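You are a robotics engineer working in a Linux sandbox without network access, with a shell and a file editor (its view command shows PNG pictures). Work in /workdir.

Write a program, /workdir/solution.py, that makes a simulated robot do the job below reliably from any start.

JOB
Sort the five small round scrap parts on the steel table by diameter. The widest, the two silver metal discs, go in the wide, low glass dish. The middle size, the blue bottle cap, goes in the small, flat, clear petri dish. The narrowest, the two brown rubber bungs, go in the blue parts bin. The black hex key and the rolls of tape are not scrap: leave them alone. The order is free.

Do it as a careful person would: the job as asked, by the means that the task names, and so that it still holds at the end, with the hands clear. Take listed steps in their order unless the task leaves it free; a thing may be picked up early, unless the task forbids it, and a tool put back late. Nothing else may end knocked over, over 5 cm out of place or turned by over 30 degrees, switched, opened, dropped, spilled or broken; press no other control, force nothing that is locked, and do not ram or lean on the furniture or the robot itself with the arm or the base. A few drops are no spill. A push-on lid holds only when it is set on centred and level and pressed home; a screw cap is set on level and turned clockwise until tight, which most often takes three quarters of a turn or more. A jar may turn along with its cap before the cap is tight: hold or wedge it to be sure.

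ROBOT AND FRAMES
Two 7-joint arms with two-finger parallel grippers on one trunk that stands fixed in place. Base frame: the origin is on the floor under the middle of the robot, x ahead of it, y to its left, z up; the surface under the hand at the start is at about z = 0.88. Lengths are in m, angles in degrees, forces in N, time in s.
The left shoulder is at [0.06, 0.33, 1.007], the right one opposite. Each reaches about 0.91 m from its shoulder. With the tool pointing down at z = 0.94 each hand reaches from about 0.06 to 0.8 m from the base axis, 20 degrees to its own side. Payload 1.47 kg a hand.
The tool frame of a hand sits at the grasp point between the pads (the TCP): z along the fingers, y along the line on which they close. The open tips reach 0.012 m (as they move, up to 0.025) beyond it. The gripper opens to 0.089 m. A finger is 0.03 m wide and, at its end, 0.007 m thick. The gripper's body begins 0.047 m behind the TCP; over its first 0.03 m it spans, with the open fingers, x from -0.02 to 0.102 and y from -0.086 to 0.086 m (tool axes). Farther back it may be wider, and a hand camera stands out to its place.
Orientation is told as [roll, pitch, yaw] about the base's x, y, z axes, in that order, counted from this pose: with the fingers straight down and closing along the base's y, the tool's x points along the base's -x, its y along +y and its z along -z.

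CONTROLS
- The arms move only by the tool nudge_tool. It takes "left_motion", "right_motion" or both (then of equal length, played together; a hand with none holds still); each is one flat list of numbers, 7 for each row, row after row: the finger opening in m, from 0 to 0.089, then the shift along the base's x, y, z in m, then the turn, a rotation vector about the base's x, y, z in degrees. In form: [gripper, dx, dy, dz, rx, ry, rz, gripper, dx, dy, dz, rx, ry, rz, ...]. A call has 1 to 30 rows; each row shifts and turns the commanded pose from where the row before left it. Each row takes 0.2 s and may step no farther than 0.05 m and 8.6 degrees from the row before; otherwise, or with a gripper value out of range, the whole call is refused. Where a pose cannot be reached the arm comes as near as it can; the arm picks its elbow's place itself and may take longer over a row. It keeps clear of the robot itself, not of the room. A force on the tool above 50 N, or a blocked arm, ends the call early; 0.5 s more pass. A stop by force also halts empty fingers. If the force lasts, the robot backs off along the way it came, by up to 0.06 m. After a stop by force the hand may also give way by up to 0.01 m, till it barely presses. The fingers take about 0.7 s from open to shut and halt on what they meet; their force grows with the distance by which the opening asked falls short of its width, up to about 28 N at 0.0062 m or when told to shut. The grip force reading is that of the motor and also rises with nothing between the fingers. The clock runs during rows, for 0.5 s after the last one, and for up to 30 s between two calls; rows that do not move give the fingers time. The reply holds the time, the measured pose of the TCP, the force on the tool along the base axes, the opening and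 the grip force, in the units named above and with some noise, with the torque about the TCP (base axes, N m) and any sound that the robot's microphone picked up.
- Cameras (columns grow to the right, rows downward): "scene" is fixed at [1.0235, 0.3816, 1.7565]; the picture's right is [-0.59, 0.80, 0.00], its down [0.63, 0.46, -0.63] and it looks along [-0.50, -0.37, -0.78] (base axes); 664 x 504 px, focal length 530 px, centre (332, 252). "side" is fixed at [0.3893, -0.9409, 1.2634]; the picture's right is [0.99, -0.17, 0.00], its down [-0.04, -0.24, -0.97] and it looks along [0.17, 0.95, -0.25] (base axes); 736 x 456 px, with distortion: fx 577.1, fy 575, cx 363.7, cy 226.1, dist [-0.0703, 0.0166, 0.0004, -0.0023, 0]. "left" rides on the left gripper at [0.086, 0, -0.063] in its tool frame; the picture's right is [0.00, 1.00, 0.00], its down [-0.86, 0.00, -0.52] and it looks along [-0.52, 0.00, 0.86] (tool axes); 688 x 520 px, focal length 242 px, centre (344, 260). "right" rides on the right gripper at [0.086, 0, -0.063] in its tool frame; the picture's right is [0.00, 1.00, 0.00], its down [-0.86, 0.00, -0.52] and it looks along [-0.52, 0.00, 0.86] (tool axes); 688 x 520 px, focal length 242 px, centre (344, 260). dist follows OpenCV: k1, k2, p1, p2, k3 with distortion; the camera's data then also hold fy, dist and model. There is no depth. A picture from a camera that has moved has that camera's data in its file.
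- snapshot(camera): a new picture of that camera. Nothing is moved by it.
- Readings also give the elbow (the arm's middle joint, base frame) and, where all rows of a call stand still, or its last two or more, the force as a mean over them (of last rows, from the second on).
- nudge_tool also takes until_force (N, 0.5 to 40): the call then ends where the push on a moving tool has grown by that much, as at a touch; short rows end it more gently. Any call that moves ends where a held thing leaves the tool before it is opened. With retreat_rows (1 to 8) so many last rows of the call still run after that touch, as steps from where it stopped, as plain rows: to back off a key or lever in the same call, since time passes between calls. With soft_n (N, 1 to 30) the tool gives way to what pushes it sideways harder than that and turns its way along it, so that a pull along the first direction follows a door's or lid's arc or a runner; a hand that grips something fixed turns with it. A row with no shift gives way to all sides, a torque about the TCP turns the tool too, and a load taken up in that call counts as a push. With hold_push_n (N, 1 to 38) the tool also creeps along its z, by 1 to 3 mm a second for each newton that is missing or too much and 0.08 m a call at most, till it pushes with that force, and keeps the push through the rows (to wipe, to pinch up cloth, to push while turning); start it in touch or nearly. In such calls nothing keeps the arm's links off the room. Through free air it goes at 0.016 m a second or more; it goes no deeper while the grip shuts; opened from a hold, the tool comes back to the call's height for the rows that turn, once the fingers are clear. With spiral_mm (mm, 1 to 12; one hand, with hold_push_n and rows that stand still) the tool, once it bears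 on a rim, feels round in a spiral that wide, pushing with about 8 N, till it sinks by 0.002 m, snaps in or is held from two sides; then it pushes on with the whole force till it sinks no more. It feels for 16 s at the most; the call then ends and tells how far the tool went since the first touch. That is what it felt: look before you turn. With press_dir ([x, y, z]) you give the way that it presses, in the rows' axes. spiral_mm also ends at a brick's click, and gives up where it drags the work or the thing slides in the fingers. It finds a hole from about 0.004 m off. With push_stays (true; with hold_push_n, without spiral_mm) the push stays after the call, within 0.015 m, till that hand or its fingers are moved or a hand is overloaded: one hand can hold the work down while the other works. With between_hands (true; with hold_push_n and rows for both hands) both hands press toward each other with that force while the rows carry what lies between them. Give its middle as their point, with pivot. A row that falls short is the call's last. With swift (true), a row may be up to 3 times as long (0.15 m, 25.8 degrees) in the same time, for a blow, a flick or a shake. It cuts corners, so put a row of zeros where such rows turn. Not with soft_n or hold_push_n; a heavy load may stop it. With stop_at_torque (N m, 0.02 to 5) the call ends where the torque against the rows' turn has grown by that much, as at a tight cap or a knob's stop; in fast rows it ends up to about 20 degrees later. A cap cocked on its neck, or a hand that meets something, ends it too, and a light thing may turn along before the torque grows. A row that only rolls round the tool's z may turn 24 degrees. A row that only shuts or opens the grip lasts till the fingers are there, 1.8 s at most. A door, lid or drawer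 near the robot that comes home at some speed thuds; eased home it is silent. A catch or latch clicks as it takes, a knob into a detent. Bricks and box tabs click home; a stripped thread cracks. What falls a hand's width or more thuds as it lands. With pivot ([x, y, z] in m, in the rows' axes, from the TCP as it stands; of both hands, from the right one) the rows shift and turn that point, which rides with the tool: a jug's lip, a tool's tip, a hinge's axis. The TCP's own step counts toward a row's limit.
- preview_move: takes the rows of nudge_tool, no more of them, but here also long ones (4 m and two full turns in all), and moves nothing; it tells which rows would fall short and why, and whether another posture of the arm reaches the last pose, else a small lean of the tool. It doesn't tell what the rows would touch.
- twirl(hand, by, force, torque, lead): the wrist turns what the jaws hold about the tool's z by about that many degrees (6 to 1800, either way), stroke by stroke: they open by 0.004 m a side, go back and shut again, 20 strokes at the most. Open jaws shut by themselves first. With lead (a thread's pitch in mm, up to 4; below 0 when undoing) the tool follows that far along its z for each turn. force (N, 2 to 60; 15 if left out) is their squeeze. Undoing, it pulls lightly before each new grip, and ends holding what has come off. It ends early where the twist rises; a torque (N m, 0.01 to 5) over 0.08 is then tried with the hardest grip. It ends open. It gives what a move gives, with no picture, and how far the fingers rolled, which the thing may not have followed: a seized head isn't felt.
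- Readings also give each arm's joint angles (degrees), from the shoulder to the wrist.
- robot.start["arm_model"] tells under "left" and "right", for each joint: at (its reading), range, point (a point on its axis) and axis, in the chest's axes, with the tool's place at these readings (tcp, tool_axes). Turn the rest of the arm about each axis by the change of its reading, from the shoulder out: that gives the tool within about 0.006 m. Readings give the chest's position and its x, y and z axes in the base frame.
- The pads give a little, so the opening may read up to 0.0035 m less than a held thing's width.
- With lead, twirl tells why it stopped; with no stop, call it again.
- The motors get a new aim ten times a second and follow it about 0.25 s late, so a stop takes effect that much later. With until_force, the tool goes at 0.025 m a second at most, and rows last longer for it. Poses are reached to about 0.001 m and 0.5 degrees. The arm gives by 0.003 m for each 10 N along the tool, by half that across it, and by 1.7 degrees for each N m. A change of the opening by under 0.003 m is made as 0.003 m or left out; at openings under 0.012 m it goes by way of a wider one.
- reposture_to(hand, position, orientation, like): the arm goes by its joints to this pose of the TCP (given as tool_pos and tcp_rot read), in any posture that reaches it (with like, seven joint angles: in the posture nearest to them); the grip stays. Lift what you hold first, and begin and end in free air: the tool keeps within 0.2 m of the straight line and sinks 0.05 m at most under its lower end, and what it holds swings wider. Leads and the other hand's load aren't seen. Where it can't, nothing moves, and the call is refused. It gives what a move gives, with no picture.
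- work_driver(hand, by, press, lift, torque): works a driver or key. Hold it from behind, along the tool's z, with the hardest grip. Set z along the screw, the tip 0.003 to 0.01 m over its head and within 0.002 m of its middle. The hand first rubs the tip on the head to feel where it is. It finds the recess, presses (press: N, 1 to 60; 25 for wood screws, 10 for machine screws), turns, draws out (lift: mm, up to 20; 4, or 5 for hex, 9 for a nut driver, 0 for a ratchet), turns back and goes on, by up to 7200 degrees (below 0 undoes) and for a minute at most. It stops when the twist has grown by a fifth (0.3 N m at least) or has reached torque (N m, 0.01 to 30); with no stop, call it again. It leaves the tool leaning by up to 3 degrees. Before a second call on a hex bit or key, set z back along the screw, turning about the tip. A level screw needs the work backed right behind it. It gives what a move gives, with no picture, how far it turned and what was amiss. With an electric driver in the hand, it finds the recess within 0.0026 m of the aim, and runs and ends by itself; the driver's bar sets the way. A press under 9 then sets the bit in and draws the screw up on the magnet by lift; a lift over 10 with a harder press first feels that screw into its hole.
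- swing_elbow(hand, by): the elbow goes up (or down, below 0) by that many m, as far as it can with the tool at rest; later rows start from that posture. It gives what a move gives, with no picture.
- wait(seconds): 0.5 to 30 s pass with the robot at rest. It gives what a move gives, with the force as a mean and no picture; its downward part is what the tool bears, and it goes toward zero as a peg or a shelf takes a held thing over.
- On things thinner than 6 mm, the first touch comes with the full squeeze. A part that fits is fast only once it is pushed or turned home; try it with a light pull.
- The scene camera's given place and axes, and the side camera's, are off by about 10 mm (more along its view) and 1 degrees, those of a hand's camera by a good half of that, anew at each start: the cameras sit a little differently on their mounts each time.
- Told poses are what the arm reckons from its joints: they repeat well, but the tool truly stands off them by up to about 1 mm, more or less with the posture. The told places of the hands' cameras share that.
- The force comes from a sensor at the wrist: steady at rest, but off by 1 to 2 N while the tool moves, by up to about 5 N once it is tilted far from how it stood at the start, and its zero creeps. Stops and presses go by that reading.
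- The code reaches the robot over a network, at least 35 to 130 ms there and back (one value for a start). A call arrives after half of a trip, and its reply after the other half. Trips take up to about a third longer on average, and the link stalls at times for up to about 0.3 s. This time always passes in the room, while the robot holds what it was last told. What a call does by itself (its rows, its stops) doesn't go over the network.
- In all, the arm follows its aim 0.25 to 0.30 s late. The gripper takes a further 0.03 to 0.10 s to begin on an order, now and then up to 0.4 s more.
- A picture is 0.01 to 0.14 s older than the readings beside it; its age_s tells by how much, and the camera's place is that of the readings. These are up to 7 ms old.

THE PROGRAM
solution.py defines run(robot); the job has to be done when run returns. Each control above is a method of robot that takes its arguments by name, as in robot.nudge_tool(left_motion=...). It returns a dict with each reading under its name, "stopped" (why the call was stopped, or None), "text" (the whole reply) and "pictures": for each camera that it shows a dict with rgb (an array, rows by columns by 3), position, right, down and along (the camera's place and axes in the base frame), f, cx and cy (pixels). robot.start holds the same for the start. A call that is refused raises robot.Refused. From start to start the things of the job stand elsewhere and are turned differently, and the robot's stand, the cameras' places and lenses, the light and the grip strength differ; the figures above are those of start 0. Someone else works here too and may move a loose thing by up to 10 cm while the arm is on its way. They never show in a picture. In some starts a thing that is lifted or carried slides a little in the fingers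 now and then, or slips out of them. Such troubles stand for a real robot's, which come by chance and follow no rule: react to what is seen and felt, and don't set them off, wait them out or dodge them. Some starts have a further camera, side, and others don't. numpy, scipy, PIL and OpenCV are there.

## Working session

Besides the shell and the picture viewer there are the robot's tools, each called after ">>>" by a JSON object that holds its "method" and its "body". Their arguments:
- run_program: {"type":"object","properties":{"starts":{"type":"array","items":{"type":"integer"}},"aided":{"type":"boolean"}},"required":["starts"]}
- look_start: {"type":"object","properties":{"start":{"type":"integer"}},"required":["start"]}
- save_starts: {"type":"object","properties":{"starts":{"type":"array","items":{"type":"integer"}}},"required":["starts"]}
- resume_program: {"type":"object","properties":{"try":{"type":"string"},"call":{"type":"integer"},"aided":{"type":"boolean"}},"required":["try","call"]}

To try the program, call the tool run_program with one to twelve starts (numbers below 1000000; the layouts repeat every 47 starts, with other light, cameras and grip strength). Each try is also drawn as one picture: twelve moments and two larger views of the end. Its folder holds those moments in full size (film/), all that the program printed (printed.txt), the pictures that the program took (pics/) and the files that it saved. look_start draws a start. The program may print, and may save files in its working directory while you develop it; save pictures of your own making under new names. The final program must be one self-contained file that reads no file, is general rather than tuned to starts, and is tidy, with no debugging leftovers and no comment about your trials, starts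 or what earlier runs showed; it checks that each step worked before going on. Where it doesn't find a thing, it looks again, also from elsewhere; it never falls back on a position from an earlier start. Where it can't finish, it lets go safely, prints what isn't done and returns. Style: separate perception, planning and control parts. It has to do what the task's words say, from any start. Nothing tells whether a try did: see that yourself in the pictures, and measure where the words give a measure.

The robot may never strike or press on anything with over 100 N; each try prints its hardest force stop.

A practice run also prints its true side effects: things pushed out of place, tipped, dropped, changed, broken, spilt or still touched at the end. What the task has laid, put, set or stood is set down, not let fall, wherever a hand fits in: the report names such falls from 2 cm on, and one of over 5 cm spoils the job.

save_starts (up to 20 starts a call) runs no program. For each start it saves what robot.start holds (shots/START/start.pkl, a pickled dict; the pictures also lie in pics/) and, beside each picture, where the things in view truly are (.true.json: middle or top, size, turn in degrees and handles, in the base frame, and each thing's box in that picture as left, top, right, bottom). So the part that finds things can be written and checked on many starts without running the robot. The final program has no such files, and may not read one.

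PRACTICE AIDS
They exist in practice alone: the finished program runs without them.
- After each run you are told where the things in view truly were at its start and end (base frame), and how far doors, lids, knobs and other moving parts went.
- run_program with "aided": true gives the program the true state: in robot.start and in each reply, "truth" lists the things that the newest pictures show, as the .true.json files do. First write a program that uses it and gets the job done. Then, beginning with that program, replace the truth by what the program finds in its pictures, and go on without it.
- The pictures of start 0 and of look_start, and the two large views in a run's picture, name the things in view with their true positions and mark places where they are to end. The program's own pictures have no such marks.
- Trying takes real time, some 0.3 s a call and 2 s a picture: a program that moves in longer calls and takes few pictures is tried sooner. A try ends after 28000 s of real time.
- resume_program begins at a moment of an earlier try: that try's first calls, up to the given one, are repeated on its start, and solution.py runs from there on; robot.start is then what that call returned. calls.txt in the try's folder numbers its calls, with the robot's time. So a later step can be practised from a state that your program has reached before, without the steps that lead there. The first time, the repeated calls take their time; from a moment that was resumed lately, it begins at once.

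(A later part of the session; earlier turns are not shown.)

```bash
cd /workdir; cat dev/src/20_planning.py
```

```text
# ======================================================================================
# Planning
# ======================================================================================
#
# A tool pose is (x, y, z, roll, pitch, lean). Roll turns the camera's side away from the line
# from the shoulder, pitch tips the fingers toward the camera's side, lean tips them sideways.

X, Y, Z, ROLL, PITCH, LEAN = range(6)
FINGERS_DOWN = np.diag([1.0, -1.0, -1.0])
WRIST_BACK, WRIST_OFFSET = 0.247, 0.076   # from the TCP to the wrist's centre
WRIST_REACH = 0.6445                      # from the shoulder to there, with the elbow still bent
MIN_ELBOW = 34 * DEG
JOINT_MARGIN = 8 * DEG
MAX_ROLL = 155 * DEG

TOUCH_MARGIN, TOUCH_COMFORT = 0.003, 0.014    # hand to things, on a slow approach
LINK_MARGIN, LINK_COMFORT = 0.008, 0.035      # arm to things
TRAVEL_MARGIN, TRAVEL_COMFORT = 0.012, 0.030  # hand to things, on the way
SWING_MARGIN = 0.03                           # hand to things, while the elbow swings
LAST_STRETCH = 0.015                          # every approach ends with this much straight down
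BLOCKED = 100.0                               # costs from here on mean "can't be done"


def tightness(clearance, margin, comfort):
    """Cost of a clearance: none when it is comfortable, BLOCKED when it is under the margin."""
    short = np.maximum(comfort - clearance, 0) / (comfort - margin)
    return np.where(short > 1, BLOCKED + 10 * short, 3 * short ** 2)


class Arm:
    """Kinematics and body of one arm. Joint angles and poses come in batches."""

    def __init__(self, start, side):
        model, chest = start["arm_model"][side], np.array(start["chest axes"]).T
        origin = np.array(start["chest position"])
        self.side, self.mirror = side, 1 if side == "left" else -1
        self.limits = np.radians(model["range"])
        self.points = np.array(model["point"]) @ chest.T + origin
        self.axes = np.array(model["axis"]) @ chest.T
        self.axes /= np.linalg.norm(self.axes, axis=1, keepdims=True)
        turn, shift = (frame[0] for frame in self.frames(-np.radians([model["at"]])))
        self.points = np.einsum("jab,jb->ja", turn, self.points) + shift
        self.axes = np.einsum("jab,jb->ja", turn, self.axes)
        self.tcp = turn[6] @ (chest @ model["tcp"] + origin) + shift[6]
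        self.tcp_axes = Rotation.from_matrix(turn[6] @ chest @ np.array(model["tool_axes"]).T).as_matrix()
        self.shoulder = self.points[0]
        links = [(joint, *sphere) for joint, a, b, radius in LINKS for sphere in chain(a, b, radius, 0.035)]
        self.link_joints = np.array([link[0] for link in links])
        self.link_spheres = np.array([link[1:] for link in links]) * [1, self.mirror, 1, 1] + [*self.shoulder, 0]

    def frames(self, q):
        """Rotation and shift of everything beyond each joint."""
        turns, shifts = np.empty((len(q), 7, 3, 3)), np.empty((len(q), 7, 3))
        turn, shift = np.eye(3), np.zeros(3)
        for j, (axis, point) in enumerate(zip(self.axes, self.points)):
            cross, angle = np.cross(np.eye(3), axis), q[:, j, None, None]
            step = np.eye(3) + np.sin(angle) * cross + (1 - np.cos(angle)) * (cross @ cross)
            shift = shift + (turn @ (point - step @ point)[..., None])[..., 0]
            turn = turn @ step
            turns[:, j], shifts[:, j] = turn, shift
        return turns, shifts

    def tool(self, q):
        """TCP, tool axes and Jacobian."""
        turns, shifts = self.frames(q)
        position = turns[:, 6] @ self.tcp + shifts[:, 6]
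        axes = np.einsum("njab,jb->nja", turns, self.axes)
        points = np.einsum("njab,jb->nja", turns, self.points) + shifts
        jacobian = np.concatenate([np.cross(axes, position[:, None] - points), axes], 2).transpose(0, 2, 1)
        return position, turns[:, 6] @ self.tcp_axes, jacobian

    def links(self, q):
        """The links as spheres."""
        turns, shifts = (frame[:, self.link_joints] for frame in self.frames(q))
        centres = np.einsum("nsab,sb->nsa", turns, self.link_spheres[:, :3]) + shifts
        return np.concatenate([centres, np.broadcast_to(self.link_spheres[:, 3:], centres.shape[:2] + (1,))], 2)

    def elbow(self, q):
        turns, shifts = self.frames(q)
        return turns[:, 3] @ self.points[3] + shifts[:, 3]

    def bearing(self, position):
        return np.arctan2(position[..., Y] - self.shoulder[Y], position[..., X] - self.shoulder[X])

    def rotation(self, pose):
        angles = np.stack([self.bearing(pose) + pose[..., ROLL], -pose[..., PITCH], pose[..., LEAN]], -1)
        matrices = Rotation.from_euler("ZYX", angles.reshape(-1, 3)).as_matrix() @ FINGERS_DOWN
        return matrices.reshape(pose.shape[:-1] + (3, 3))

    def pose(self, position, rotation, q):
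        yaw, pitch, lean = Rotation.from_matrix(rotation @ FINGERS_DOWN).as_euler("ZYX")
        last_joint = self.mirror * q[6]
        return np.array([*position, last_joint + wrap(yaw - self.bearing(position) - last_joint), -pitch, lean])

    def stretch(self, pose):
        """The least distance from the shoulder at which the wrist can hold these poses."""
        along = self.rotation(pose)[..., 2]
        offset = self.shoulder - pose[..., :3] + WRIST_BACK * along
        axial = np.sum(offset * along, -1)
        return np.hypot(axial, np.linalg.norm(offset - axial[..., None] * along, axis=-1) - WRIST_OFFSET)

    def pulled_in(self, pose):
        """The pose, drawn toward the shoulder until it is in easy reach."""
        pose = pose.copy()
        inward = (self.shoulder - pose[:3])[:2] / np.linalg.norm((self.shoulder - pose[:3])[:2])
        for _ in range(4):
            wrist = pose[:3] - WRIST_BACK * self.rotation(pose)[:, 2]
            room = (self.shoulder - wrist)[:2] @ inward - 0.2
            pose[:2] += inward * max(min(1.1 * (self.stretch(pose) - WRIST_REACH + 0.015), room), 0)
        return pose

    def solve(self, q, pose, rounds):
        """Joint angles for poses by the least joint motion from q, and how far they miss."""
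        rotation = self.rotation(pose)
        for remaining in range(rounds, -1, -1):
            position, axes, jacobian = self.tool(q)
            turn = Rotation.from_matrix(rotation @ axes.transpose(0, 2, 1)).as_rotvec()
            error = np.concatenate([pose[..., :3] - position, turn], 1)
            if remaining:
                gram = jacobian @ jacobian.transpose(0, 2, 1) + 2e-5 * np.eye(6)
                step = (jacobian.transpose(0, 2, 1) @ np.linalg.solve(gram, error[..., None]))[..., 0]
                q = q + step * np.minimum(1, 0.3 / (np.abs(step).max(1, keepdims=True) + 1e-9))
                q[:, 3] = np.maximum(q[:, 3], MIN_ELBOW - 5 * DEG)
        return q, np.linalg.norm(error, axis=1)

    def follow(self, q, paths):
        """The postures the arm takes by itself along paths of poses, and where it can't follow."""
        postures, failed = [], []
        for poses in paths.transpose(1, 0, 2):
            q, miss = self.solve(q, poses, 3)
            postures.append(q)
            failed.append((miss > 0.003) | self.strained(q))
        return np.stack(postures, 1), np.stack(failed, 1)

    def swings(self, q, pose, direction):
        """The postures, step by step, as the elbow swings round with the tool at rest, and where it can't."""
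        postures, failed = [], []
        heading = np.linalg.svd(self.tool(q)[2])[2][:, -1] * direction[:, None]
        for _ in range(12):
            free = np.linalg.svd(self.tool(q)[2])[2][:, -1]
            heading = free * np.sign(np.sum(free * heading, axis=1, keepdims=True))
            q, miss = self.solve(q + 0.32 * heading, pose, 2)
            postures.append(q)
            failed.append((miss > 0.003) | self.strained(q))
        return np.stack(postures, 1), np.stack(failed, 1)

    def strained(self, q):
        room = np.minimum(q - self.limits[:, 0], self.limits[:, 1] - q).min(1)
        return (room < JOINT_MARGIN) | (q[:, 3] < MIN_ELBOW)

    def postures(self, pose, swivel):
        """Postures for poses, with the elbow swung out of the upright plane by about `swivel`."""
        bend = np.arccos(np.clip(self.stretch(pose) / 0.649, 0, 1))
        q = np.stack([-self.mirror * self.bearing(pose), 1.2 - bend, swivel, 0.4 + 2 * bend, -swivel,
                      np.full(len(pose), 1.0), self.mirror * pose[:, ROLL]], 1)
        return self.solve(q, pose, 18)[0]


class Obstacles:
    """What one arm has to keep clear of."""

    def __init__(self, things, clutter, robot_spheres):
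        self.things, self.clutter, self.robot_spheres = things, clutter, robot_spheres
        self.robot = cKDTree(robot_spheres[:, :3])
        self.robot_radii = np.append(robot_spheres[:, 3], 0.0)

    def without(self, *things):
        return Obstacles([thing for thing in self.things if thing not in things], self.clutter, self.robot_spheres)

    def clearance(self, spheres, table=True):
        """The least gap between any obstacle and each set of spheres."""
        points, radii = spheres[..., :3].reshape(-1, 3), spheres[..., 3].ravel()
        distance = self.clutter.distance(points)
        if table:
            distance = np.minimum(distance, points[:, Z] - TABLE)
        for thing in self.things:
            near = np.flatnonzero(points[:, Z] - radii < thing.floor + height_of(thing.kind) + 0.06)
            near = near[np.abs(points[near, :2] - thing.xy).max(1) - radii[near] < radius_of(thing.kind) + 0.05]
            distance[near] = np.minimum(distance[near], thing.distance(points[near]))
        large = np.flatnonzero(radii > 0.02)
        gap, index = self.robot.query(points[large], distance_upper_bound=0.2)
        distance[large] = np.minimum(distance[large], gap - self.robot_radii[index] - 0.02)
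        return (distance - radii).reshape(spheres.shape[:-1]).min(-1)


@dataclass
class Load:
    """A part as it sits in the fingers, in the tool frame."""
    kind: str
    centre: np.ndarray
    axis: np.ndarray
    width: float
    pitch: float

    def spheres(self):
        across = np.linalg.svd(self.axis[None])[2][1:]
        spheres = []
        for radius, height in RINGS[self.kind][::2 if self.kind == "disc" else 1]:
            level = np.clip(height, 0.004, height_of(self.kind) - 0.004) - height_of(self.kind) / 2
            for angle in np.arange(10) * np.pi / 5:
                rim = (radius - 0.004) * (np.cos(angle) * across[0] + np.sin(angle) * across[1])
                spheres.append((*(self.centre + level * self.axis + rim), 0.005))
        return np.array(spheres)


@dataclass
class Goal:
    """A pose for the tool, the way in from the hover above it, and a posture that suits both."""
    final: np.ndarray
    hover: np.ndarray
    gap: float
    cost: float
    drop: float = 0.0
    posture: np.ndarray = None   # at the hover
    entry_cost: float = 0.0      # the share of the cost that is due to the way in

    def approach(self):
        """The corners of the way from the hover to the final pose."""
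        above = self.final + min(LAST_STRETCH, self.hover[Z] - self.final[Z]) * np.eye(6)[Z]
        return np.array([self.hover, above, self.final])

    def shifted(self, xy):
        shift = np.array([*xy, 0, 0, 0, 0])
        return replace(self, final=self.final + shift, hover=self.hover + shift)


@dataclass
class Route:
    """Poses to pass through on the way to a goal's hover, perhaps with a swing of the elbow between."""
    goal: Goal
    cost: float
    before: np.ndarray
    swing: np.ndarray = ()   # postures for the last pose of `before`
    after: np.ndarray = ()


def path_progress(corners):
    """Distance along a path of poses, with turns counted by how far they move the hand."""
    steps = np.linalg.norm(np.diff(corners, axis=0) * [1, 1, 1, 0.12, 0.2, 0.2], axis=1)
    return np.concatenate([[0], np.cumsum(steps + 1e-9)])


def resample(corners, count):
    progress = path_progress(corners)
    return np.stack([np.interp(np.linspace(0, progress[-1], count), progress, c) for c in corners.T], 1)


# How each upright part is taken: its width there, and the heights of the fingertips and of the grip.
GRIPS = {"disc": (0.024, 0.0085, 0.016), "cap": (0.047, 0.012, 0.019), "bung": (0.033, 0.011, 0.018)}
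RELEASE = {"disc": 0.016, "cap": 0.008, "bung": 0.012}   # how much wider the fingers open to let go
SET_TILT = {"disc": 20 * DEG, "cap": 4 * DEG, "bung": 70 * DEG}   # how far a part may lean as it is set down
PITCHES = (-35 * DEG, 64 * DEG)
# Where the bin can be held: a wall's middle, its direction, and the usable length to either side.
BIN_HOLDS = np.array([(0.073, 0, np.pi / 2, 0.088), (-0.073, 0, np.pi / 2, 0.088), (0, 0.112, 0, 0.042)])
BIN_HOLD_GAP = 0.040


class Planner:
    """Finds goals and routes for one arm among the present obstacles."""

    def __init__(self, arm, obstacles, pose, posture):
        self.arm, self.obstacles, self.pose, self.posture = arm, obstacles, pose, posture
        self.random = np.random.default_rng(0)

    # ---- clearances

    def hand_clearance(self, poses, spheres, table=True):
        return self.obstacles.clearance(carry_spheres(spheres, poses[..., :3], self.arm.rotation(poses)), table)

    def link_clearance(self, postures):
        """Clearance of the links from the obstacles, and of the hand from its own shoulder."""
        q = postures.reshape(-1, 7)
        links, upper = self.arm.links(q), self.arm.link_joints == 1
        hand = carry_spheres(np.array([(0, 0, 0, 0.05), (0, 0, -0.08, 0.08), (0.09, 0, -0.08, 0.02),
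                                       (0, 0, -0.17, 0.05), (0, 0, -0.26, 0.05)]), *self.arm.tool(q)[:2])
        gaps = np.linalg.norm(hand[:, :, None, :3] - links[:, None, upper, :3], axis=-1)
        own = (gaps - hand[:, :, None, 3] - links[:, None, upper, 3]).min((1, 2))
        return np.minimum(self.obstacles.clearance(links[:, ~upper]), own).reshape(postures.shape[:-1])

    def approach_cost(self, postures, goals, spheres, backward=False):
        """Cost of the way between hovers and final poses from these postures, and the postures at its end."""
        paths = np.array([resample(goal.approach(), 14)[::-1 if backward else 1] for goal in goals])
        postures, failed = self.arm.follow(postures, paths)
        cost = tightness(self.link_clearance(postures).min(1), LINK_MARGIN, LINK_COMFORT)
        cost += tightness(self.hand_clearance(paths, spheres, table=False).min(1), TOUCH_MARGIN, TOUCH_COMFORT)
        return cost + BLOCKED * failed.any(1), postures[:, -1]

    # ---- goals

    def search(self, realise, low, high, gap, spheres, rise, count, spreads=(0.08, 0.03)):
        """The best goals over a box of settings, by sampling and sampling again round the best.

        `realise` turns settings into final poses, costs and drops. The last setting slants the
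        way in from the vertical (0) to the tool's axis (1).
        """
        low, high = np.array(low), np.array(high)
< truncated lines 299-424 >
... += wrap(bearing - self.arm.bearing(final))
            tilt = np.hypot(pitch - load.pitch, lean)
            cost = spot_cost(settings[:, :2]) + 2 * (drop > 0) + 250 * drop + self.table_cost(final, hand, floor)
            return final, cost + 0.5 * tilt + 2 * (tilt / tilt_limit) ** 2 + 0.5 * pitch ** 2, drop

        lean = tilt_limit * 0.7 if tilt_limit > 30 * DEG else 0.0
        low = (*(middle - half), -max_drop / 2, -MAX_ROLL, max(load.pitch - tilt_limit, -55 * DEG), -lean, 0)
        high = (*(middle + half), max_drop, MAX_ROLL, min(load.pitch + tilt_limit, 68 * DEG), lean, 1)
        if max_drop:
            return self.search(realise, low, high, gap, spheres, rise, 12000, (0.14, 0.1, 0.07, 0.05, 0.03, 0.02, 0.01))
        return self.search(realise, low, high, gap, spheres, rise, 3000)

    def places_in(self, load, container):
        """Goals for setting a load down in a container, well away from its walls."""
        radius = radius_of(load.kind)

        def spot_cost(xy):
            return tightness(container.inset(xy) - radius, 0.006, 0.018)

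        half = 0.0 if container.kind == "petri" else radius_of(container.kind) - radius - 0.01
        return self.places(load, container.xy, half, TABLE + FLOOR,
                           max(height_of(container.kind) + 0.02, 0.07), spot_cost, SET_TILT[load.kind],
                           0.09 if container.kind == "bin" else 0.0)

    def spots(self, load, area, spot_cost):
        """Goals for setting a load down on free table among the points of `area`."""
        hull = Delaunay(area, qhull_options="QJ")

        def total_cost(xy):
            probes = np.column_stack([xy, np.full(len(xy), TABLE + 0.005), np.full(len(xy), radius_of(load.kind))])
            covered = [thing.inset(xy) > -0.01 for thing in self.obstacles.things if thing.kind in WALL]
            return (tightness(self.obstacles.clearance(probes[:, None], table=False), 0.015, 0.07) + spot_cost(xy)
                    + BLOCKED * np.any([hull.find_simplex(xy) < 0, *covered], axis=0))

        low, high = area.min(0), area.max(0)
        return self.places(load, (low + high) / 2, (high - low) / 2, TABLE, 0.07, total_cost,
                           min(SET_TILT[load.kind], 6 * DEG))

    def standing_goals(self, poses, costs, spheres):
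        """Goals for staying at one of these poses in free air."""
        costs = costs + tightness(self.hand_clearance(poses, spheres), 0.03, 0.06)
        costs += tightness(WRIST_REACH - self.arm.stretch(poses), 0, 0.03)
        goals = [Goal(poses[i], poses[i], OPEN, costs[i]) for i in np.argsort(costs)[:12] if costs[i] < BLOCKED]
        return self.with_postures(goals, spheres)

    def rests(self, toward, spheres):
        """Goals for waiting high up, on the arm's own side, with the camera on the table."""
        bearing = self.arm.mirror * np.clip(self.arm.mirror * self.arm.bearing(toward), -5 * DEG, 100 * DEG)
        options = np.array(list(itertools.product((0.39, 0.33), (0, -0.35, 0.35), (0.47, 0.53))))
        reach, turn, height = options.T
        poses = np.column_stack([self.arm.shoulder[X] + reach * np.cos(bearing + turn),
                                 self.arm.shoulder[Y] + reach * np.sin(bearing + turn), TABLE + height,
                                 np.tile([0, 50 * DEG, 0], (len(options), 1))])
        poses[:, ROLL] = np.clip(wrap(self.arm.bearing(toward) - bearing - turn), -0.7, 0.7)
        return self.standing_goals(poses, np.abs(options - options[0]) @ [5, 2, 5], spheres)

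    def views(self, xy, spheres):
        """Goals for looking closely at a place on the table, as steeply as the arm can."""
        options = itertools.product((0.17, 0.24, 0.32), np.radians([0, -60, 60, -130, 130]), np.radians([10, 30, 50]))
        distance, roll, pitch = np.array(list(options)).T
        poses = np.column_stack([np.tile([*xy, TABLE], (len(roll), 1)), roll, pitch, np.zeros(len(roll))])
        bearing = self.arm.bearing(poses)
        poses[:, :3] -= distance[:, None] * self.arm.rotation(poses)[..., 2]
        poses[:, ROLL] += wrap(bearing - self.arm.bearing(poses))
        return self.standing_goals(poses, 4 * distance + 2 * pitch + 0.2 * np.abs(roll - self.pose[ROLL]), spheres)

    # ---- sliding the bin, where it stands too far off for a hand to get down into it

    def slide_cost(self, box, xy, yaw):
        """Cost of the things in the way of sliding the bin to each of these places."""
        corners = np.array([(-1, -1), (1, -1), (1, 1), (-1, 1), (-1, -1)]) * BIN_HALF
        outline = np.array([sphere for a, b in zip(corners, corners[1:])
                            for sphere in chain((*a, 0.004), (*b, 0.004), 0.0, 0.02)[1:]])
        shares = np.linspace(0, 1, 9)
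        places = box.xy + (xy - box.xy)[:, None] * shares[:, None]
        places = np.concatenate([places, np.full((*places.shape[:2], 1), TABLE)], -1)
        turns = rotation_z((box.yaw + np.outer(wrap(yaw - box.yaw), shares)).ravel()).reshape(len(xy), -1, 3, 3)
        others = self.obstacles.without(box, *box.contents(self.obstacles.things))
        clearance = others.clearance(carry_spheres(outline, places, turns)[..., None, :], table=False)
        clearance[clearance >= clearance[:, :1] - 0.001] = 1.0
        return tightness(clearance.min((1, 2)), 0.010, 0.035)

    def bin_places(self, box, shoulders):
        """Free places for the bin from which an arm can get down into it, the nearest and best first."""
        settings = self.random.uniform((-0.17, -0.17, -50 * DEG), (0.17, 0.17, 50 * DEG), (30000, 3))
        xy, yaw = box.xy + settings[:, :2], box.yaw + settings[:, 2]
        offset = xy[:, None] - shoulders[:, :2]
        crosswise = np.cos(np.arctan2(offset[..., Y], offset[..., X]) - yaw[:, None]) ** 2
        too_far = (np.linalg.norm(offset, axis=-1) + 0.1 * crosswise).min(1) - 0.79
        cost = 70 * np.maximum(too_far, 0) + 10 * np.linalg.norm(settings[:, :2], axis=1) + np.abs(settings[:, 2])
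        keep = np.concatenate([np.argsort(cost)[:1000], np.argsort(cost)[1000:9000:8]])
        cost = cost[keep] + self.slide_cost(box, xy[keep], yaw[keep])
        order = self.varied(np.argsort(cost), np.column_stack([settings[keep] * [1, 1, 0.12], cost]), 0.03, 6)
        return [replace(box, xy=xy[keep[i]], yaw=yaw[keep[i]]) for i in order if cost[i] < BLOCKED]

    def slid(self, poses, box, target, share=1.0):
        """Where poses that ride with the bin are after a share of its slide to the target."""
        turn = share * wrap(target.yaw - box.yaw)
        moved = poses.copy()
        moved[..., :2] = box.xy + share * (target.xy - box.xy) + (poses[..., :2] - box.xy) @ rotation_z(turn)[:2, :2].T
        moved[..., ROLL] += turn + wrap(self.arm.bearing(poses) - self.arm.bearing(moved))
        return moved

    def slide_path(self, goal, box, target):
        return np.array([self.slid(goal.final, box, target, share) for share in np.linspace(0, 1, 7)])

    def bin_holds(self, box, target):
        """Goals for pinching the bin's rim so that it can be slid to the target and let go there."""
        spheres = hand_spheres(BIN_HOLD_GAP)

        def realise(settings):
            choice, along, pitch = settings[:, :3].T
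            choice = np.minimum(choice.astype(int), 2 * len(BIN_HOLDS) - 1)
            x, y, direction, half = BIN_HOLDS[choice // 2].T
            local = np.stack([x + along * half * np.cos(direction), y + along * half * np.sin(direction)], 1)
            direction = direction + box.yaw + np.pi * (choice % 2)
            final = np.zeros((len(settings), 6))
            final[:, :2] = box.xy + local @ rotation_z(box.yaw)[:2, :2].T
            final[:, Z], final[:, PITCH] = TABLE + BIN_HEIGHT - 0.022, pitch
            final[:, ROLL] = wrap(direction - self.arm.bearing(final))
            final[:, :3] -= tip_reach(0.005) * self.arm.rotation(final)[..., 2]
            final[:, ROLL] = wrap(direction - self.arm.bearing(final))
            end = self.slid(final, box, target)
            cost = pitch ** 2 + 0.5 * along ** 2 + 0.5 * (choice >= 4)
            cost += tightness(WRIST_REACH - self.arm.stretch(end), 0.005, 0.03)
            cost += BLOCKED * (np.maximum(np.abs(final[:, ROLL]), np.abs(end[:, ROLL])) > MAX_ROLL)
            return final, cost, np.zeros(len(settings))

        goals = self.search(realise, (0, -1, -50 * DEG, 0.75), (2 * len(BIN_HOLDS), 1, 70 * DEG, 1),
                            BIN_HOLD_GAP, spheres, 0.05, 3000)
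        if not goals:
            return []
        paths = np.array([resample(np.vstack([goal.approach(), self.slide_path(goal, box, target),
                                              self.slid(goal.approach()[::-1], box, target)]), 30) for goal in goals])
        postures, failed = self.arm.follow(np.array([goal.posture for goal in goals]), paths)
        others = Planner(self.arm, self.obstacles.without(box), self.pose, self.posture)
        clear = np.minimum(others.link_clearance(postures), others.hand_clearance(paths, spheres)).min(1) > LINK_MARGIN
        return [goal for goal, fits in zip(goals, clear & ~failed.any(1)) if fits]

    # ---- routes

    def candidate_paths(self, hover, detours):
        """Paths from the present pose: straight, and over the top at several heights, or by random detours."""
        paths = [np.array([self.pose, hover])]
        low, top = sorted((self.pose[Z], hover[Z]))
        for level in (top, top + 0.04, top + 0.09, top + 0.16, (low + top) / 2, low + 0.06):
            ends = [self.arm.pulled_in(np.array([*pose[:2], level, *pose[3:]])) if level > pose[Z] else pose
                    for pose in (self.pose, hover)]
            paths.append(np.array([self.pose, *ends, hover]))
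        if not detours:
            return paths
        detoured = []
        for index in self.random.integers(1, len(paths), detours):
            path = paths[index]
            via = path[1] + self.random.uniform(0.1, 0.9) * (path[2] - path[1])
            via += self.random.normal(size=6) * (0.12, 0.12, 0.05, 0.2, 0.15, 0)
            detoured.append(np.insert(path, 2, self.arm.pulled_in(via), axis=0))
        return detoured

    def route(self, goals, spheres, entry_cost=None):
        """The best route to one of the goals, or None.

        `spheres` is the hand as it travels; `entry_cost` judges the way on from the hover, like approach_cost.
        """
        entry_cost = entry_cost or partial(self.approach_cost, spheres=spheres)
        best = None
        for first, detours in ((0, 0), (0, 25), (3, 0), (6, 0), (3, 25), (9, 0), (0, 80)):
            options = [(goal, path) for goal in goals[first:first + 3]
                       for path in self.candidate_paths(goal.hover, detours)]
            route = options and self.best_route(options, spheres, entry_cost)
            if route and (not best or route.cost < best.cost):
                best = route
            if best and (detours or first or best.cost < goals[0].cost + 3.5):
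                break
        return best

    def best_route(self, options, spheres, entry_cost):
        """The cheapest of the (goal, path) options, with a swing of the elbow on the way if that helps."""
        shares = np.linspace(0, 1, 40)
        paths = np.array([resample(corners, len(shares)) for _, corners in options])
        lengths = np.array([path_progress(corners)[-1] for _, corners in options])
        leaving = np.outer(lengths, shares) < 0.15

        def along(clearance, margin, comfort, now, leaving):
            """Cost at each sample. A tight spot in which the arm already stands may be left."""
            excused = leaving & (clearance > now - 0.003)
            return tightness(np.where(excused, np.maximum(clearance, margin + 0.002), clearance), margin, comfort)

        hand = self.hand_clearance(paths, spheres)
        base = along(hand, TRAVEL_MARGIN, TRAVEL_COMFORT, hand[0, 0], leaving).max(1) + 1.5 * lengths
        base += [goal.cost - goal.entry_cost + 0.05 * len(corners) for goal, corners in options]
        index = np.argsort(base)[:20]
        index = index[base[index] < BLOCKED]
        if not len(index):
            return None
        links_now = self.link_clearance(self.posture[None])[0]

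        def arm_costs(index, postures, poses):
            """The postures along poses, the arm's cost at each, and the cost of the last one at the goal."""
            postures, failed = self.arm.follow(postures, poses)
            cost = along(self.link_clearance(postures), LINK_MARGIN, LINK_COMFORT, links_now, leaving[index])
            goals = [options[i][0] for i in index]
            planned = np.array([goal.posture for goal in goals])
            strain = 10 * np.sum((self.arm.elbow(postures[:, -1]) - self.arm.elbow(planned)) ** 2, axis=1)
            entry = entry_cost(postures[:, -1], goals)[0]
            return postures, cost + BLOCKED * (failed & ~leaving[index]), entry + strain

        postures, way_cost, end_cost = arm_costs(index, np.tile(self.posture, (len(index), 1)), paths[index])
        total = base[index] + way_cost.max(1) + end_cost
        route = Route(options[index[total.argmin()]][0], total.min(), options[index[total.argmin()]][1])
        so_far = np.maximum.accumulate(way_cost, axis=1)
        stops = [(k, sample) for k in range(len(index)) for sample in (0, 8, 16, 24, 32, 39)
                 if hand[index[k], sample] > SWING_MARGIN and so_far[k, sample] < BLOCKED][:12]
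        if stops and (way_cost.max(1) + end_cost)[total.argmin()] > options[0][0].entry_cost + 1.2:
            k, sample = np.repeat(np.array(stops), 2, axis=0).T
            swings, failed = self.arm.swings(postures[k, sample], paths[index[k], sample], np.tile([-1, 1], len(stops)))
            swing_cost = tightness(self.link_clearance(swings), min(2 * LINK_MARGIN, links_now), LINK_COMFORT)
            swing_cost = np.maximum.accumulate(swing_cost + BLOCKED * failed, axis=1)
            row, step = np.nonzero((swing_cost < BLOCKED) & (np.arange(swings.shape[1]) % 2 == 1))
            k, sample = k[row], sample[row]
            if len(row):
                rest = paths[index[k][:, None], np.maximum(np.arange(len(shares)), sample[:, None])]
                _, way_cost, end_cost = arm_costs(index[k], swings[row, step], rest)
                way_cost = np.max([way_cost.max(1), so_far[k, sample], swing_cost[row, step]], axis=0)
                total = base[index[k]] + way_cost + end_cost + 0.6 + 0.03 * step
                best = total.argmin()
                if total[best] < route.cost:
                    (goal, corners), pose = options[index[k[best]]], rest[best, 0]
                    passed = path_progress(corners) < lengths[index[k[best]]] * shares[sample[best]]
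                    route = Route(goal, total[best], np.vstack([corners[passed], pose]),
                                  swings[row[best], :step[best] + 1], np.vstack([pose, corners[~passed]]))
        return route if route.cost < BLOCKED else None
```

```bash
cd /workdir; cat dev/src/30_control.py
```

```text
# ======================================================================================
# Control
# ======================================================================================

TRAVEL_STEP, NEAR_STEP, SLIDE_STEP, TOUCH_STEP = 0.035, 0.015, 0.008, 0.0015   # shift per row
TURN_STEP = 7 * DEG
MAX_ROWS = 30
TOUCH_FORCE, SLIDE_FORCE = 5.0, 20.0
GENTLE_DROP = 0.015   # the gap under a bung let go in the bin, above which the bin is drawn closer first
MAX_TRIES = 5
MAST = np.array(chain((0, 0, 0.75), (0, 0, 1.1), 0.04, 0.04))


class Trouble(Exception):
    """A step did not work; the job goes on from a fresh look."""


class Hand:
    """The moves and the readings of one arm."""

    def __init__(self, robot, readings, side):
        self.robot, self.readings, self.side = robot, readings, side
        self.arm = Arm(robot.start, side)
        self.opening = OPEN
        self.load = None
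        self.way_out = None   # poses that lead back out of a tight spot
        self.resting = False
        self.resting_body = self.body()   # where the arm is whenever the other one works

    @property
    def posture(self):
        return np.radians(self.readings[f"{self.side}_joint angles"])

    @property
    def gap(self):
        return self.readings[f"{self.side}_finger_gap"]

    @property
    def pose(self):
        turn = Rotation.from_euler("xyz", self.readings[f"{self.side}_tcp_rot"], degrees=True).as_matrix()
        return self.arm.pose(np.array(self.readings[f"{self.side}_tool_pos"]), turn * [-1, 1, -1], self.posture)

    def spheres(self, *gaps):
        """The hand and its load in the tool frame, with the fingers as they are and at further gaps."""
        shapes = [hand_spheres(np.clip(gap, 0, OPEN)) for gap in (self.gap, *gaps)]
        return np.unique(np.vstack(shapes + ([self.load.spheres()] if self.load else [])), axis=0)

    def body(self):
        """The whole arm as spheres in the base frame."""
        pose = self.pose
        return np.vstack([self.arm.links(self.posture[None])[0],
                          carry_spheres(self.spheres(), pose[:3], self.arm.rotation(pose))])

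    def call(self, control, **arguments):
        """Calls the robot, and tells why it stopped early if it did."""
        try:
            reply = control(**arguments)
        except self.robot.Refused as refusal:
            raise Trouble(f"the {self.side} arm refused: {refusal}") from None
        self.readings.update(reply)
        self.resting = False
        return reply["stopped"]

    def rows(self, start, end, step):
        for count in itertools.count(1 + int(abs(end[ROLL] - start[ROLL]) / (3 * TURN_STEP))):
            poses = np.linspace(start, end, count + 1)
            rotations = Rotation.from_matrix(self.arm.rotation(poses))
            shifts, turns = np.diff(poses[:, :3], axis=0), (rotations[1:] * rotations[:-1].inv()).as_rotvec()
            if np.linalg.norm(shifts[0]) <= step and np.linalg.norm(turns, axis=1).max() <= TURN_STEP:
                return np.column_stack([np.full(count, self.opening), shifts, np.degrees(turns)])

    def move(self, corners, step, **options):
        """Moves through poses without a halt, and tells why it stopped early if it did."""
        corners = [self.pose, *corners]
        rows = np.vstack([self.rows(a, b, step) for a, b in zip(corners, corners[1:])])
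        for batch in np.array_split(rows, 1 + (len(rows) - 1) // MAX_ROWS):
            stopped = self.call(self.robot.nudge_tool, **{f"{self.side}_motion": batch.ravel().tolist()}, **options)
            if stopped:
                return stopped
        return None

    def travel(self, corners, step=TRAVEL_STEP):
        """Goes from pose to pose through free air, and checks the arrival and the load at each."""
        for corner in corners:
            if path_progress(np.array([self.pose, corner]))[-1] > 0.002:
                stopped = self.move([corner], step)
                self.check_load()
                if stopped or np.linalg.norm(self.pose[:3] - corner[:3]) > 0.01:
                    raise Trouble(f"the {self.side} arm didn't arrive: {stopped or 'out of reach'}")

    def swing(self, postures):
        """Swings the elbow by the joints, in steps small enough for the tool to stay put."""
        for q, position, axes in zip(postures, *self.arm.tool(postures)[:2]):
            orientation = Rotation.from_matrix(axes * [-1, 1, -1]).as_euler("xyz", degrees=True)
            stopped = self.call(self.robot.reposture_to, hand=self.side, position=position.tolist(),
                                orientation=orientation.tolist(), like=np.degrees(q).tolist())
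            self.check_load()
            if stopped or np.abs(self.posture - q).max() > 25 * DEG:
                raise Trouble(f"the {self.side} arm didn't take its new posture")

    def follow(self, route):
        self.travel(route.before)
        if len(route.swing):
            self.swing(route.swing[1::2])
            self.travel(route.after)

    def grip(self, opening):
        if abs(opening - self.opening) > 0.002:
            self.opening = opening
            self.call(self.robot.nudge_tool, **{f"{self.side}_motion": [opening, 0, 0, 0, 0, 0, 0]})

    def check_load(self):
        if self.load and self.gap < 0.5 * min(self.load.width, GRIPS[self.load.kind][0]):
            kind, self.load = self.load.kind, None
            raise Trouble(f"the {kind} slipped out of the fingers")

    def enter(self, goal, press=0.0):
        """Goes down from a goal's hover, feeling for a touch, and tells how far above the goal it ends."""
        hover, above, final = goal.approach()
        self.way_out = np.array([above, hover])
        near = final + 0.006 * np.eye(6)[Z] if press else final
        stopped = self.move([hover, above, near], NEAR_STEP, until_force=TOUCH_FORCE)
        if press and not stopped:
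            self.move([final - press * np.eye(6)[Z]], TOUCH_STEP, until_force=TOUCH_FORCE)
        self.check_load()
        return self.pose[Z] - final[Z]

    def withdraw(self):
        """Goes back the way it entered, if it is still down there."""
        if self.way_out is not None:
            corners, self.way_out = self.way_out, None
            self.travel([corner for corner in corners if corner[Z] > self.pose[Z]], NEAR_STEP)


@dataclass
class Transfer:
    """Which hand is to carry a part, at what pitch it takes it, and how well that will go."""
    hand: Hand
    pitch: float
    cost: float
    drop: float


class Sorter:
    """Does the job part by part, with one arm at a time."""

    def __init__(self, robot):
        self.robot = robot
        readings = dict(robot.start)
        self.hands = [Hand(robot, readings, side) for side in SIDES]
        self.cameras = list(robot.start["pictures"])
        self.world = World()
        self.bin_shift, self.bin_turn = np.zeros(2), 0.0   # how far the bin has been slid from its place

    # ---- looking

    def look(self, cameras, pictures=None):
        """Takes pictures, and returns the things that they confirm."""
        pictures = pictures or {name: self.robot.snapshot(camera=name)["pictures"][name] for name in cameras}
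        body = np.vstack([hand.body() for hand in self.hands])
        return self.world.observe(pictures, body, [hand.load.kind for hand in self.hands if hand.load])

    def look_closely(self, xy):
        """Brings a hand's camera over a place, and returns the things that it confirms."""
        busy = [hand for hand in self.hands if hand.load]
        for hand in busy or sorted(self.hands, key=lambda hand: np.linalg.norm(hand.arm.shoulder[:2] - xy)):
            self.make_room(hand)
            planner = self.planner(hand)
            route = planner.route(planner.views(xy, hand.spheres()), hand.spheres())
            if route:
                hand.follow(route)
                return self.look([hand.side])
        return []

    def search(self, kinds):
        """Looks for missing things of these kinds, with all cameras and then closely, place by place."""
        if self.world.missing(kinds):
            self.look(self.cameras)
        for xy in self.world.places_to_search(kinds):
            if not self.world.missing(kinds):
                break
            self.look_closely(xy)

    def find(self, kind):
        self.search([kind])
        if self.world.missing([kind]):
            raise Trouble(f"the {kind} can't be seen")
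        return self.world.of_kind(kind)[0]

    # ---- getting about

    def planner(self, hand, *ignored):
        others = np.vstack([MAST] + [other.resting_body for other in self.hands if other is not hand])
        obstacles = Obstacles(self.world.things, self.world.clutter, others).without(*ignored)
        return Planner(hand.arm, obstacles, hand.pose, hand.posture)

    def rest(self, hand):
        if not hand.resting:
            planner, spheres = self.planner(hand), hand.spheres()
            route = planner.route(planner.rests(self.world.middle(), spheres), spheres)
            if not route:
                raise Trouble(f"the {hand.side} arm has no free way up")
            hand.follow(route)
            hand.resting, hand.resting_body = True, hand.body()

    def make_room(self, hand):
        for other in self.hands:
            if other is not hand:
                self.rest(other)

    def go_to_hover(self, hand, goals, *touched):
        """Takes the hand to the hover of one of the goals, from where it may touch the given things."""
        if goals:
            goals = [goal for goal in goals if goal.gap == goals[0].gap]
            spheres = hand.spheres(goals[0].gap)
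            entering = spheres if hand.load else hand_spheres(goals[0].gap)
            entry_cost = partial(self.planner(hand, *touched).approach_cost, spheres=entering)
            route = self.planner(hand).route(goals, spheres, entry_cost)
            if route:
                hand.follow(route)
                return route.goal, entering
        raise Trouble(f"the {hand.side} arm has no free way there")

    def arrive(self, hand, thing, find_goals, *touched):
        """Takes the hand over a thing, and returns a goal that fits the thing as it is seen from there."""
        self.make_room(hand)
        for _ in range(4):
            before = replace(thing)
            goal, entering = self.go_to_hover(hand, find_goals(self.planner(hand, *touched)), *touched)
            if not hand.load:
                hand.grip(goal.gap)
            if thing not in self.look([hand.side]) and thing not in self.look_closely(thing.xy):
                self.world.forget(thing)
                raise Trouble(f"the {thing.kind} isn't where it was")
            shift = thing.xy - before.xy
            turn = abs(wrap(thing.yaw - before.yaw)) if thing.kind == "bin" or thing.tilt else 0.0
            goal = goal.shifted(shift)
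            if np.linalg.norm(hand.pose[:3] - goal.hover[:3]) < 0.015 and turn < 6 * DEG and thing.tilt == before.tilt:
                if self.planner(hand, *touched).approach_cost(hand.posture[None], [goal], entering)[0] < BLOCKED:
                    return goal
        raise Trouble(f"no steady way to the {thing.kind}")

    # ---- handling

    def take(self, hand, part, pitch):
        pitches = (pitch - 3 * DEG, pitch + 3 * DEG)
        goal = self.arrive(hand, part, lambda planner: planner.grasps(part, pitches) or planner.grasps(part), part)
        load = self.planner(hand).load(part, goal)
        if hand.enter(goal) > 0.006:
            raise Trouble(f"the fingers met something above the {part.kind}")
        hand.grip(0.0)
        if not 0.75 * load.width < hand.gap < 1.15 * load.width + 0.002:
            width = hand.gap
            hand.grip(min(max(goal.gap, width + 0.01), OPEN))
            raise Trouble(f"the fingers closed to {1000 * width:.0f} mm on the {part.kind}")
        hand.load = load
        self.world.forget(part)
        hand.withdraw()

    def set_down(self, hand, goal, floor):
        """Lowers the load till it touches, lets go, and looks whether it is there."""
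        if hand.enter(goal, press=0.0 if goal.drop else 0.004) + goal.drop > max(goal.drop + 0.004, 0.015):
            hand.withdraw()
            raise Trouble(f"the {hand.load.kind} met something on the way down")
        pose, load = hand.pose, hand.load
        part = Thing(load.kind, (pose[:3] + hand.arm.rotation(pose) @ load.centre)[:2], floor=floor)
        hand.load = None
        hand.grip(max(goal.gap, hand.gap + 0.008))
        self.world.expect(part)
        hand.withdraw()
        if part not in self.look([hand.side]) and part not in self.look_closely(part.xy):
            self.world.forget(part)
            raise Trouble(f"the {part.kind} isn't where it was set down")

    def put_home(self, hand):
        """Carries the load to its container; if that fails it looks about and tries again."""
        for remaining in (2, 1, 0):
            container = self.find(HOME[hand.load.kind])
            try:
                goal = self.arrive(hand, container, lambda planner: planner.places_in(hand.load, container))
                return self.set_down(hand, goal, TABLE + FLOOR)
            except Trouble:
                if not hand.load or not remaining:
                    raise

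    def put_aside(self, hand, spot_cost=lambda xy: 0.0):
        """Sets the load down on free table."""
        self.make_room(hand)
        for _ in range(3):
            goals = self.planner(hand).spots(hand.load, self.world.area(), spot_cost)
            goal, entering = self.go_to_hover(hand, goals)
            self.look([hand.side])
            if self.planner(hand).approach_cost(hand.posture[None], [goal], entering)[0] < BLOCKED:
                return self.set_down(hand, goal, TABLE)
        raise Trouble("no free spot on the table")

    def slide_bin(self, hand, box, shift, turn):
        """Pinches the bin's rim and slides it over the table, with what is in it."""
        def target():
            return replace(box, xy=box.xy + shift, yaw=box.yaw + turn)

        goal = self.arrive(hand, box, lambda planner: planner.bin_holds(box, target()))
        start, end, planner = replace(box), target(), self.planner(hand)
        if planner.slide_cost(box, end.xy[None], np.array([end.yaw]))[0] >= BLOCKED:
            raise Trouble("something is in the bin's way")
        if hand.enter(goal) > 0.008:
            raise Trouble("the fingers met the bin's rim")
        hand.grip(0.0)
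        path = planner.slide_path(goal, start, end)
        hand.move(path[1:], SLIDE_STEP, until_force=SLIDE_FORCE)
        left = np.linalg.norm(hand.pose[:2] - path[-1, :2]) / (np.linalg.norm(path[0, :2] - path[-1, :2]) + 0.003)
        share = 1.0 if left < 0.05 else max(1 - left, 0.0)
        hand.way_out = planner.slid(hand.way_out, start, end, share)
        hand.grip(BIN_HOLD_GAP)
        self.world.expect_moved(box, share * shift, share * turn)
        hand.withdraw()
        self.look(self.cameras)
        self.bin_shift += box.xy - start.xy
        self.bin_turn += wrap(box.yaw - start.yaw)

    # ---- deciding

    def best_transfer(self, part, container, *ignored):
        """The best way for one hand to take a part to a container, or None."""
        options = []
        for hand in sorted(self.hands, key=lambda hand: np.linalg.norm(hand.arm.shoulder[:2] - container.xy)):
            planner = self.planner(hand, part, *ignored)
            planner.obstacles.things += [container] * (container not in planner.obstacles.things)
            if max(np.linalg.norm(hand.arm.shoulder[:2] - thing.xy) for thing in (part, container)) > 0.97:
                continue
            for pitches in (PITCHES, (18 * DEG, PITCHES[1]), (38 * DEG, PITCHES[1])):
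                grasps = planner.grasps(part, pitches)
                if not grasps:
                    break
                places = planner.places_in(planner.load(part, grasps[0]), container)
                if places:
                    cost = grasps[0].cost + places[0].cost + 0.7 * hand.resting
                    options.append(Transfer(hand, grasps[0].final[PITCH], cost, places[0].drop))
                if places or part.kind == "bung":
                    break
            if options and options[-1].cost < 2.0:
                break
        return min(options, key=lambda option: option.cost, default=None)

    def hand_over(self, part, spot_cost):
        """Moves a part to a better spot on the table, with whichever hand can take it."""
        options = [(self.planner(hand, part).grasps(part), hand) for hand in self.hands]
        options = [(grasps[0], hand) for grasps, hand in options if grasps]
        if not options:
            raise Trouble(f"no hand can get at the {part.kind}")
        grasp, hand = min(options, key=lambda option: option[0].cost)
        self.take(hand, part, grasp.final[PITCH])
        self.put_aside(hand, spot_cost)

    def plan_slide(self, box, targets):
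        """The first of the targets to which a hand can slide the bin, and from which it can slide it back."""
        for target in targets:
            options = []
            for hand in self.hands:
                holds, back = self.planner(hand).bin_holds(box, target), self.planner(hand, box)
                back.obstacles.things.append(target)
                if holds and back.bin_holds(target, box):
                    options.append((holds[0].cost + 0.7 * hand.resting, hand))
            if options:
                return min(options, key=lambda option: option[0])[1], target
        return None, None

    def draw_bin_closer(self, box, part):
        """Slides the bin to where a hand gets down into it, and tells whether it did."""
        shoulders = np.array([hand.arm.shoulder for hand in self.hands])
        hand, target = self.plan_slide(box, self.planner(self.hands[0]).bin_places(box, shoulders))
        if hand:
            self.slide_bin(hand, box, target.xy - box.xy, wrap(target.yaw - box.yaw))
        return hand is not None

    def bin_displaced(self):
        return bool(np.linalg.norm(self.bin_shift) > 0.015 or abs(self.bin_turn) > 8 * DEG)

    def put_bin_back(self):
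        box = self.find("bin")
        places = [replace(box, xy=box.xy - share * self.bin_shift, yaw=box.yaw - share * self.bin_turn)
                  for share in (1.0, 0.85, 0.7, 0.5)]
        free = self.planner(self.hands[0]).slide_cost(box, np.array([place.xy for place in places]),
                                                      np.array([place.yaw for place in places])) < BLOCKED
        hand, target = self.plan_slide(box, itertools.compress(places, free))
        if not hand:
            raise Trouble("the bin can't be slid back")
        self.slide_bin(hand, box, target.xy - box.xy, wrap(target.yaw - box.yaw))

    def sort(self, part):
        """Takes one step toward getting a part into its container."""
        container = self.find(HOME[part.kind])
        transfer = self.best_transfer(part, container)
        if part.kind == "bung" and not self.bin_displaced() and (not transfer or transfer.drop > GENTLE_DROP):
            if self.draw_bin_closer(container, part):
                return
        if transfer:
            self.take(transfer.hand, part, transfer.pitch)
            self.put_home(transfer.hand)
        else:
            shoulder = min((hand.arm.shoulder[:2] for hand in self.hands), key=lambda s: np.linalg.norm(s - container.xy))
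            self.hand_over(part, lambda xy: 20 * np.maximum(np.linalg.norm(xy - shoulder, axis=1) - 0.62, 0))

    def recover(self):
        """Frees the hands after a trouble and takes a fresh look."""
        for hand in self.hands:
            if not hand.load and hand.opening == 0:
                hand.grip(GRIPS["cap"][0])
            hand.withdraw()
            if hand.load:
                self.put_aside(hand)
        self.survey()

    def survey(self):
        for hand in self.hands:
            self.rest(hand)
        self.look(self.cameras)

    def next_step(self, tries):
        """The next thing to do, as a name and an action, or None when nothing more can be done."""
        parts = [part for kind in ("cap", "disc", "bung") for part in self.world.of_kind(kind)]
        steps = [(part.kind, partial(self.sort, part)) for part in parts if not self.world.at_home(part)]
        steps += [(kind, partial(self.search, [kind])) for kind in self.world.missing(HOME)]
        if self.bin_displaced() and not any(name == "bung" and tries[name] < MAX_TRIES * COUNT[name] for name, _ in steps):
            steps.append(("bin", self.put_bin_back))
        steps = [step for step in steps if tries[step[0]] < MAX_TRIES * COUNT[step[0]]]
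        return min(steps, key=lambda step: tries[step[0]] // (2 * COUNT[step[0]]), default=None)

    def work(self):
        self.look(self.cameras, self.robot.start["pictures"])
        tries, surveyed = Counter(), False
        action = self.survey
        for _ in range(60):
            try:
                action()
            except Trouble as trouble:
                print(f"Trouble: {trouble}.")
                if action != self.recover:
                    action = self.recover
                    continue
            step = self.next_step(tries)
            if step:
                tries[step[0]] += 1
                action = step[1]
            elif action in (self.survey, self.recover):
                break
            else:
                action = self.survey

    def report(self):
        undone = [f"a {part.kind} is not in the {HOME[part.kind]}" for kind in HOME for part in self.world.of_kind(kind)
                  if not self.world.at_home(part)]
        undone += [f"a {kind} wasn't found" for kind in self.world.missing(COUNT)]
        undone += ["the bin is not back in its place"] * self.bin_displaced()
        print("Not done: " + "; ".join(undone) + "." if undone else "All five parts are sorted.")


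def run(robot):
    sorter = Sorter(robot)
    sorter.work()
    sorter.report()
```

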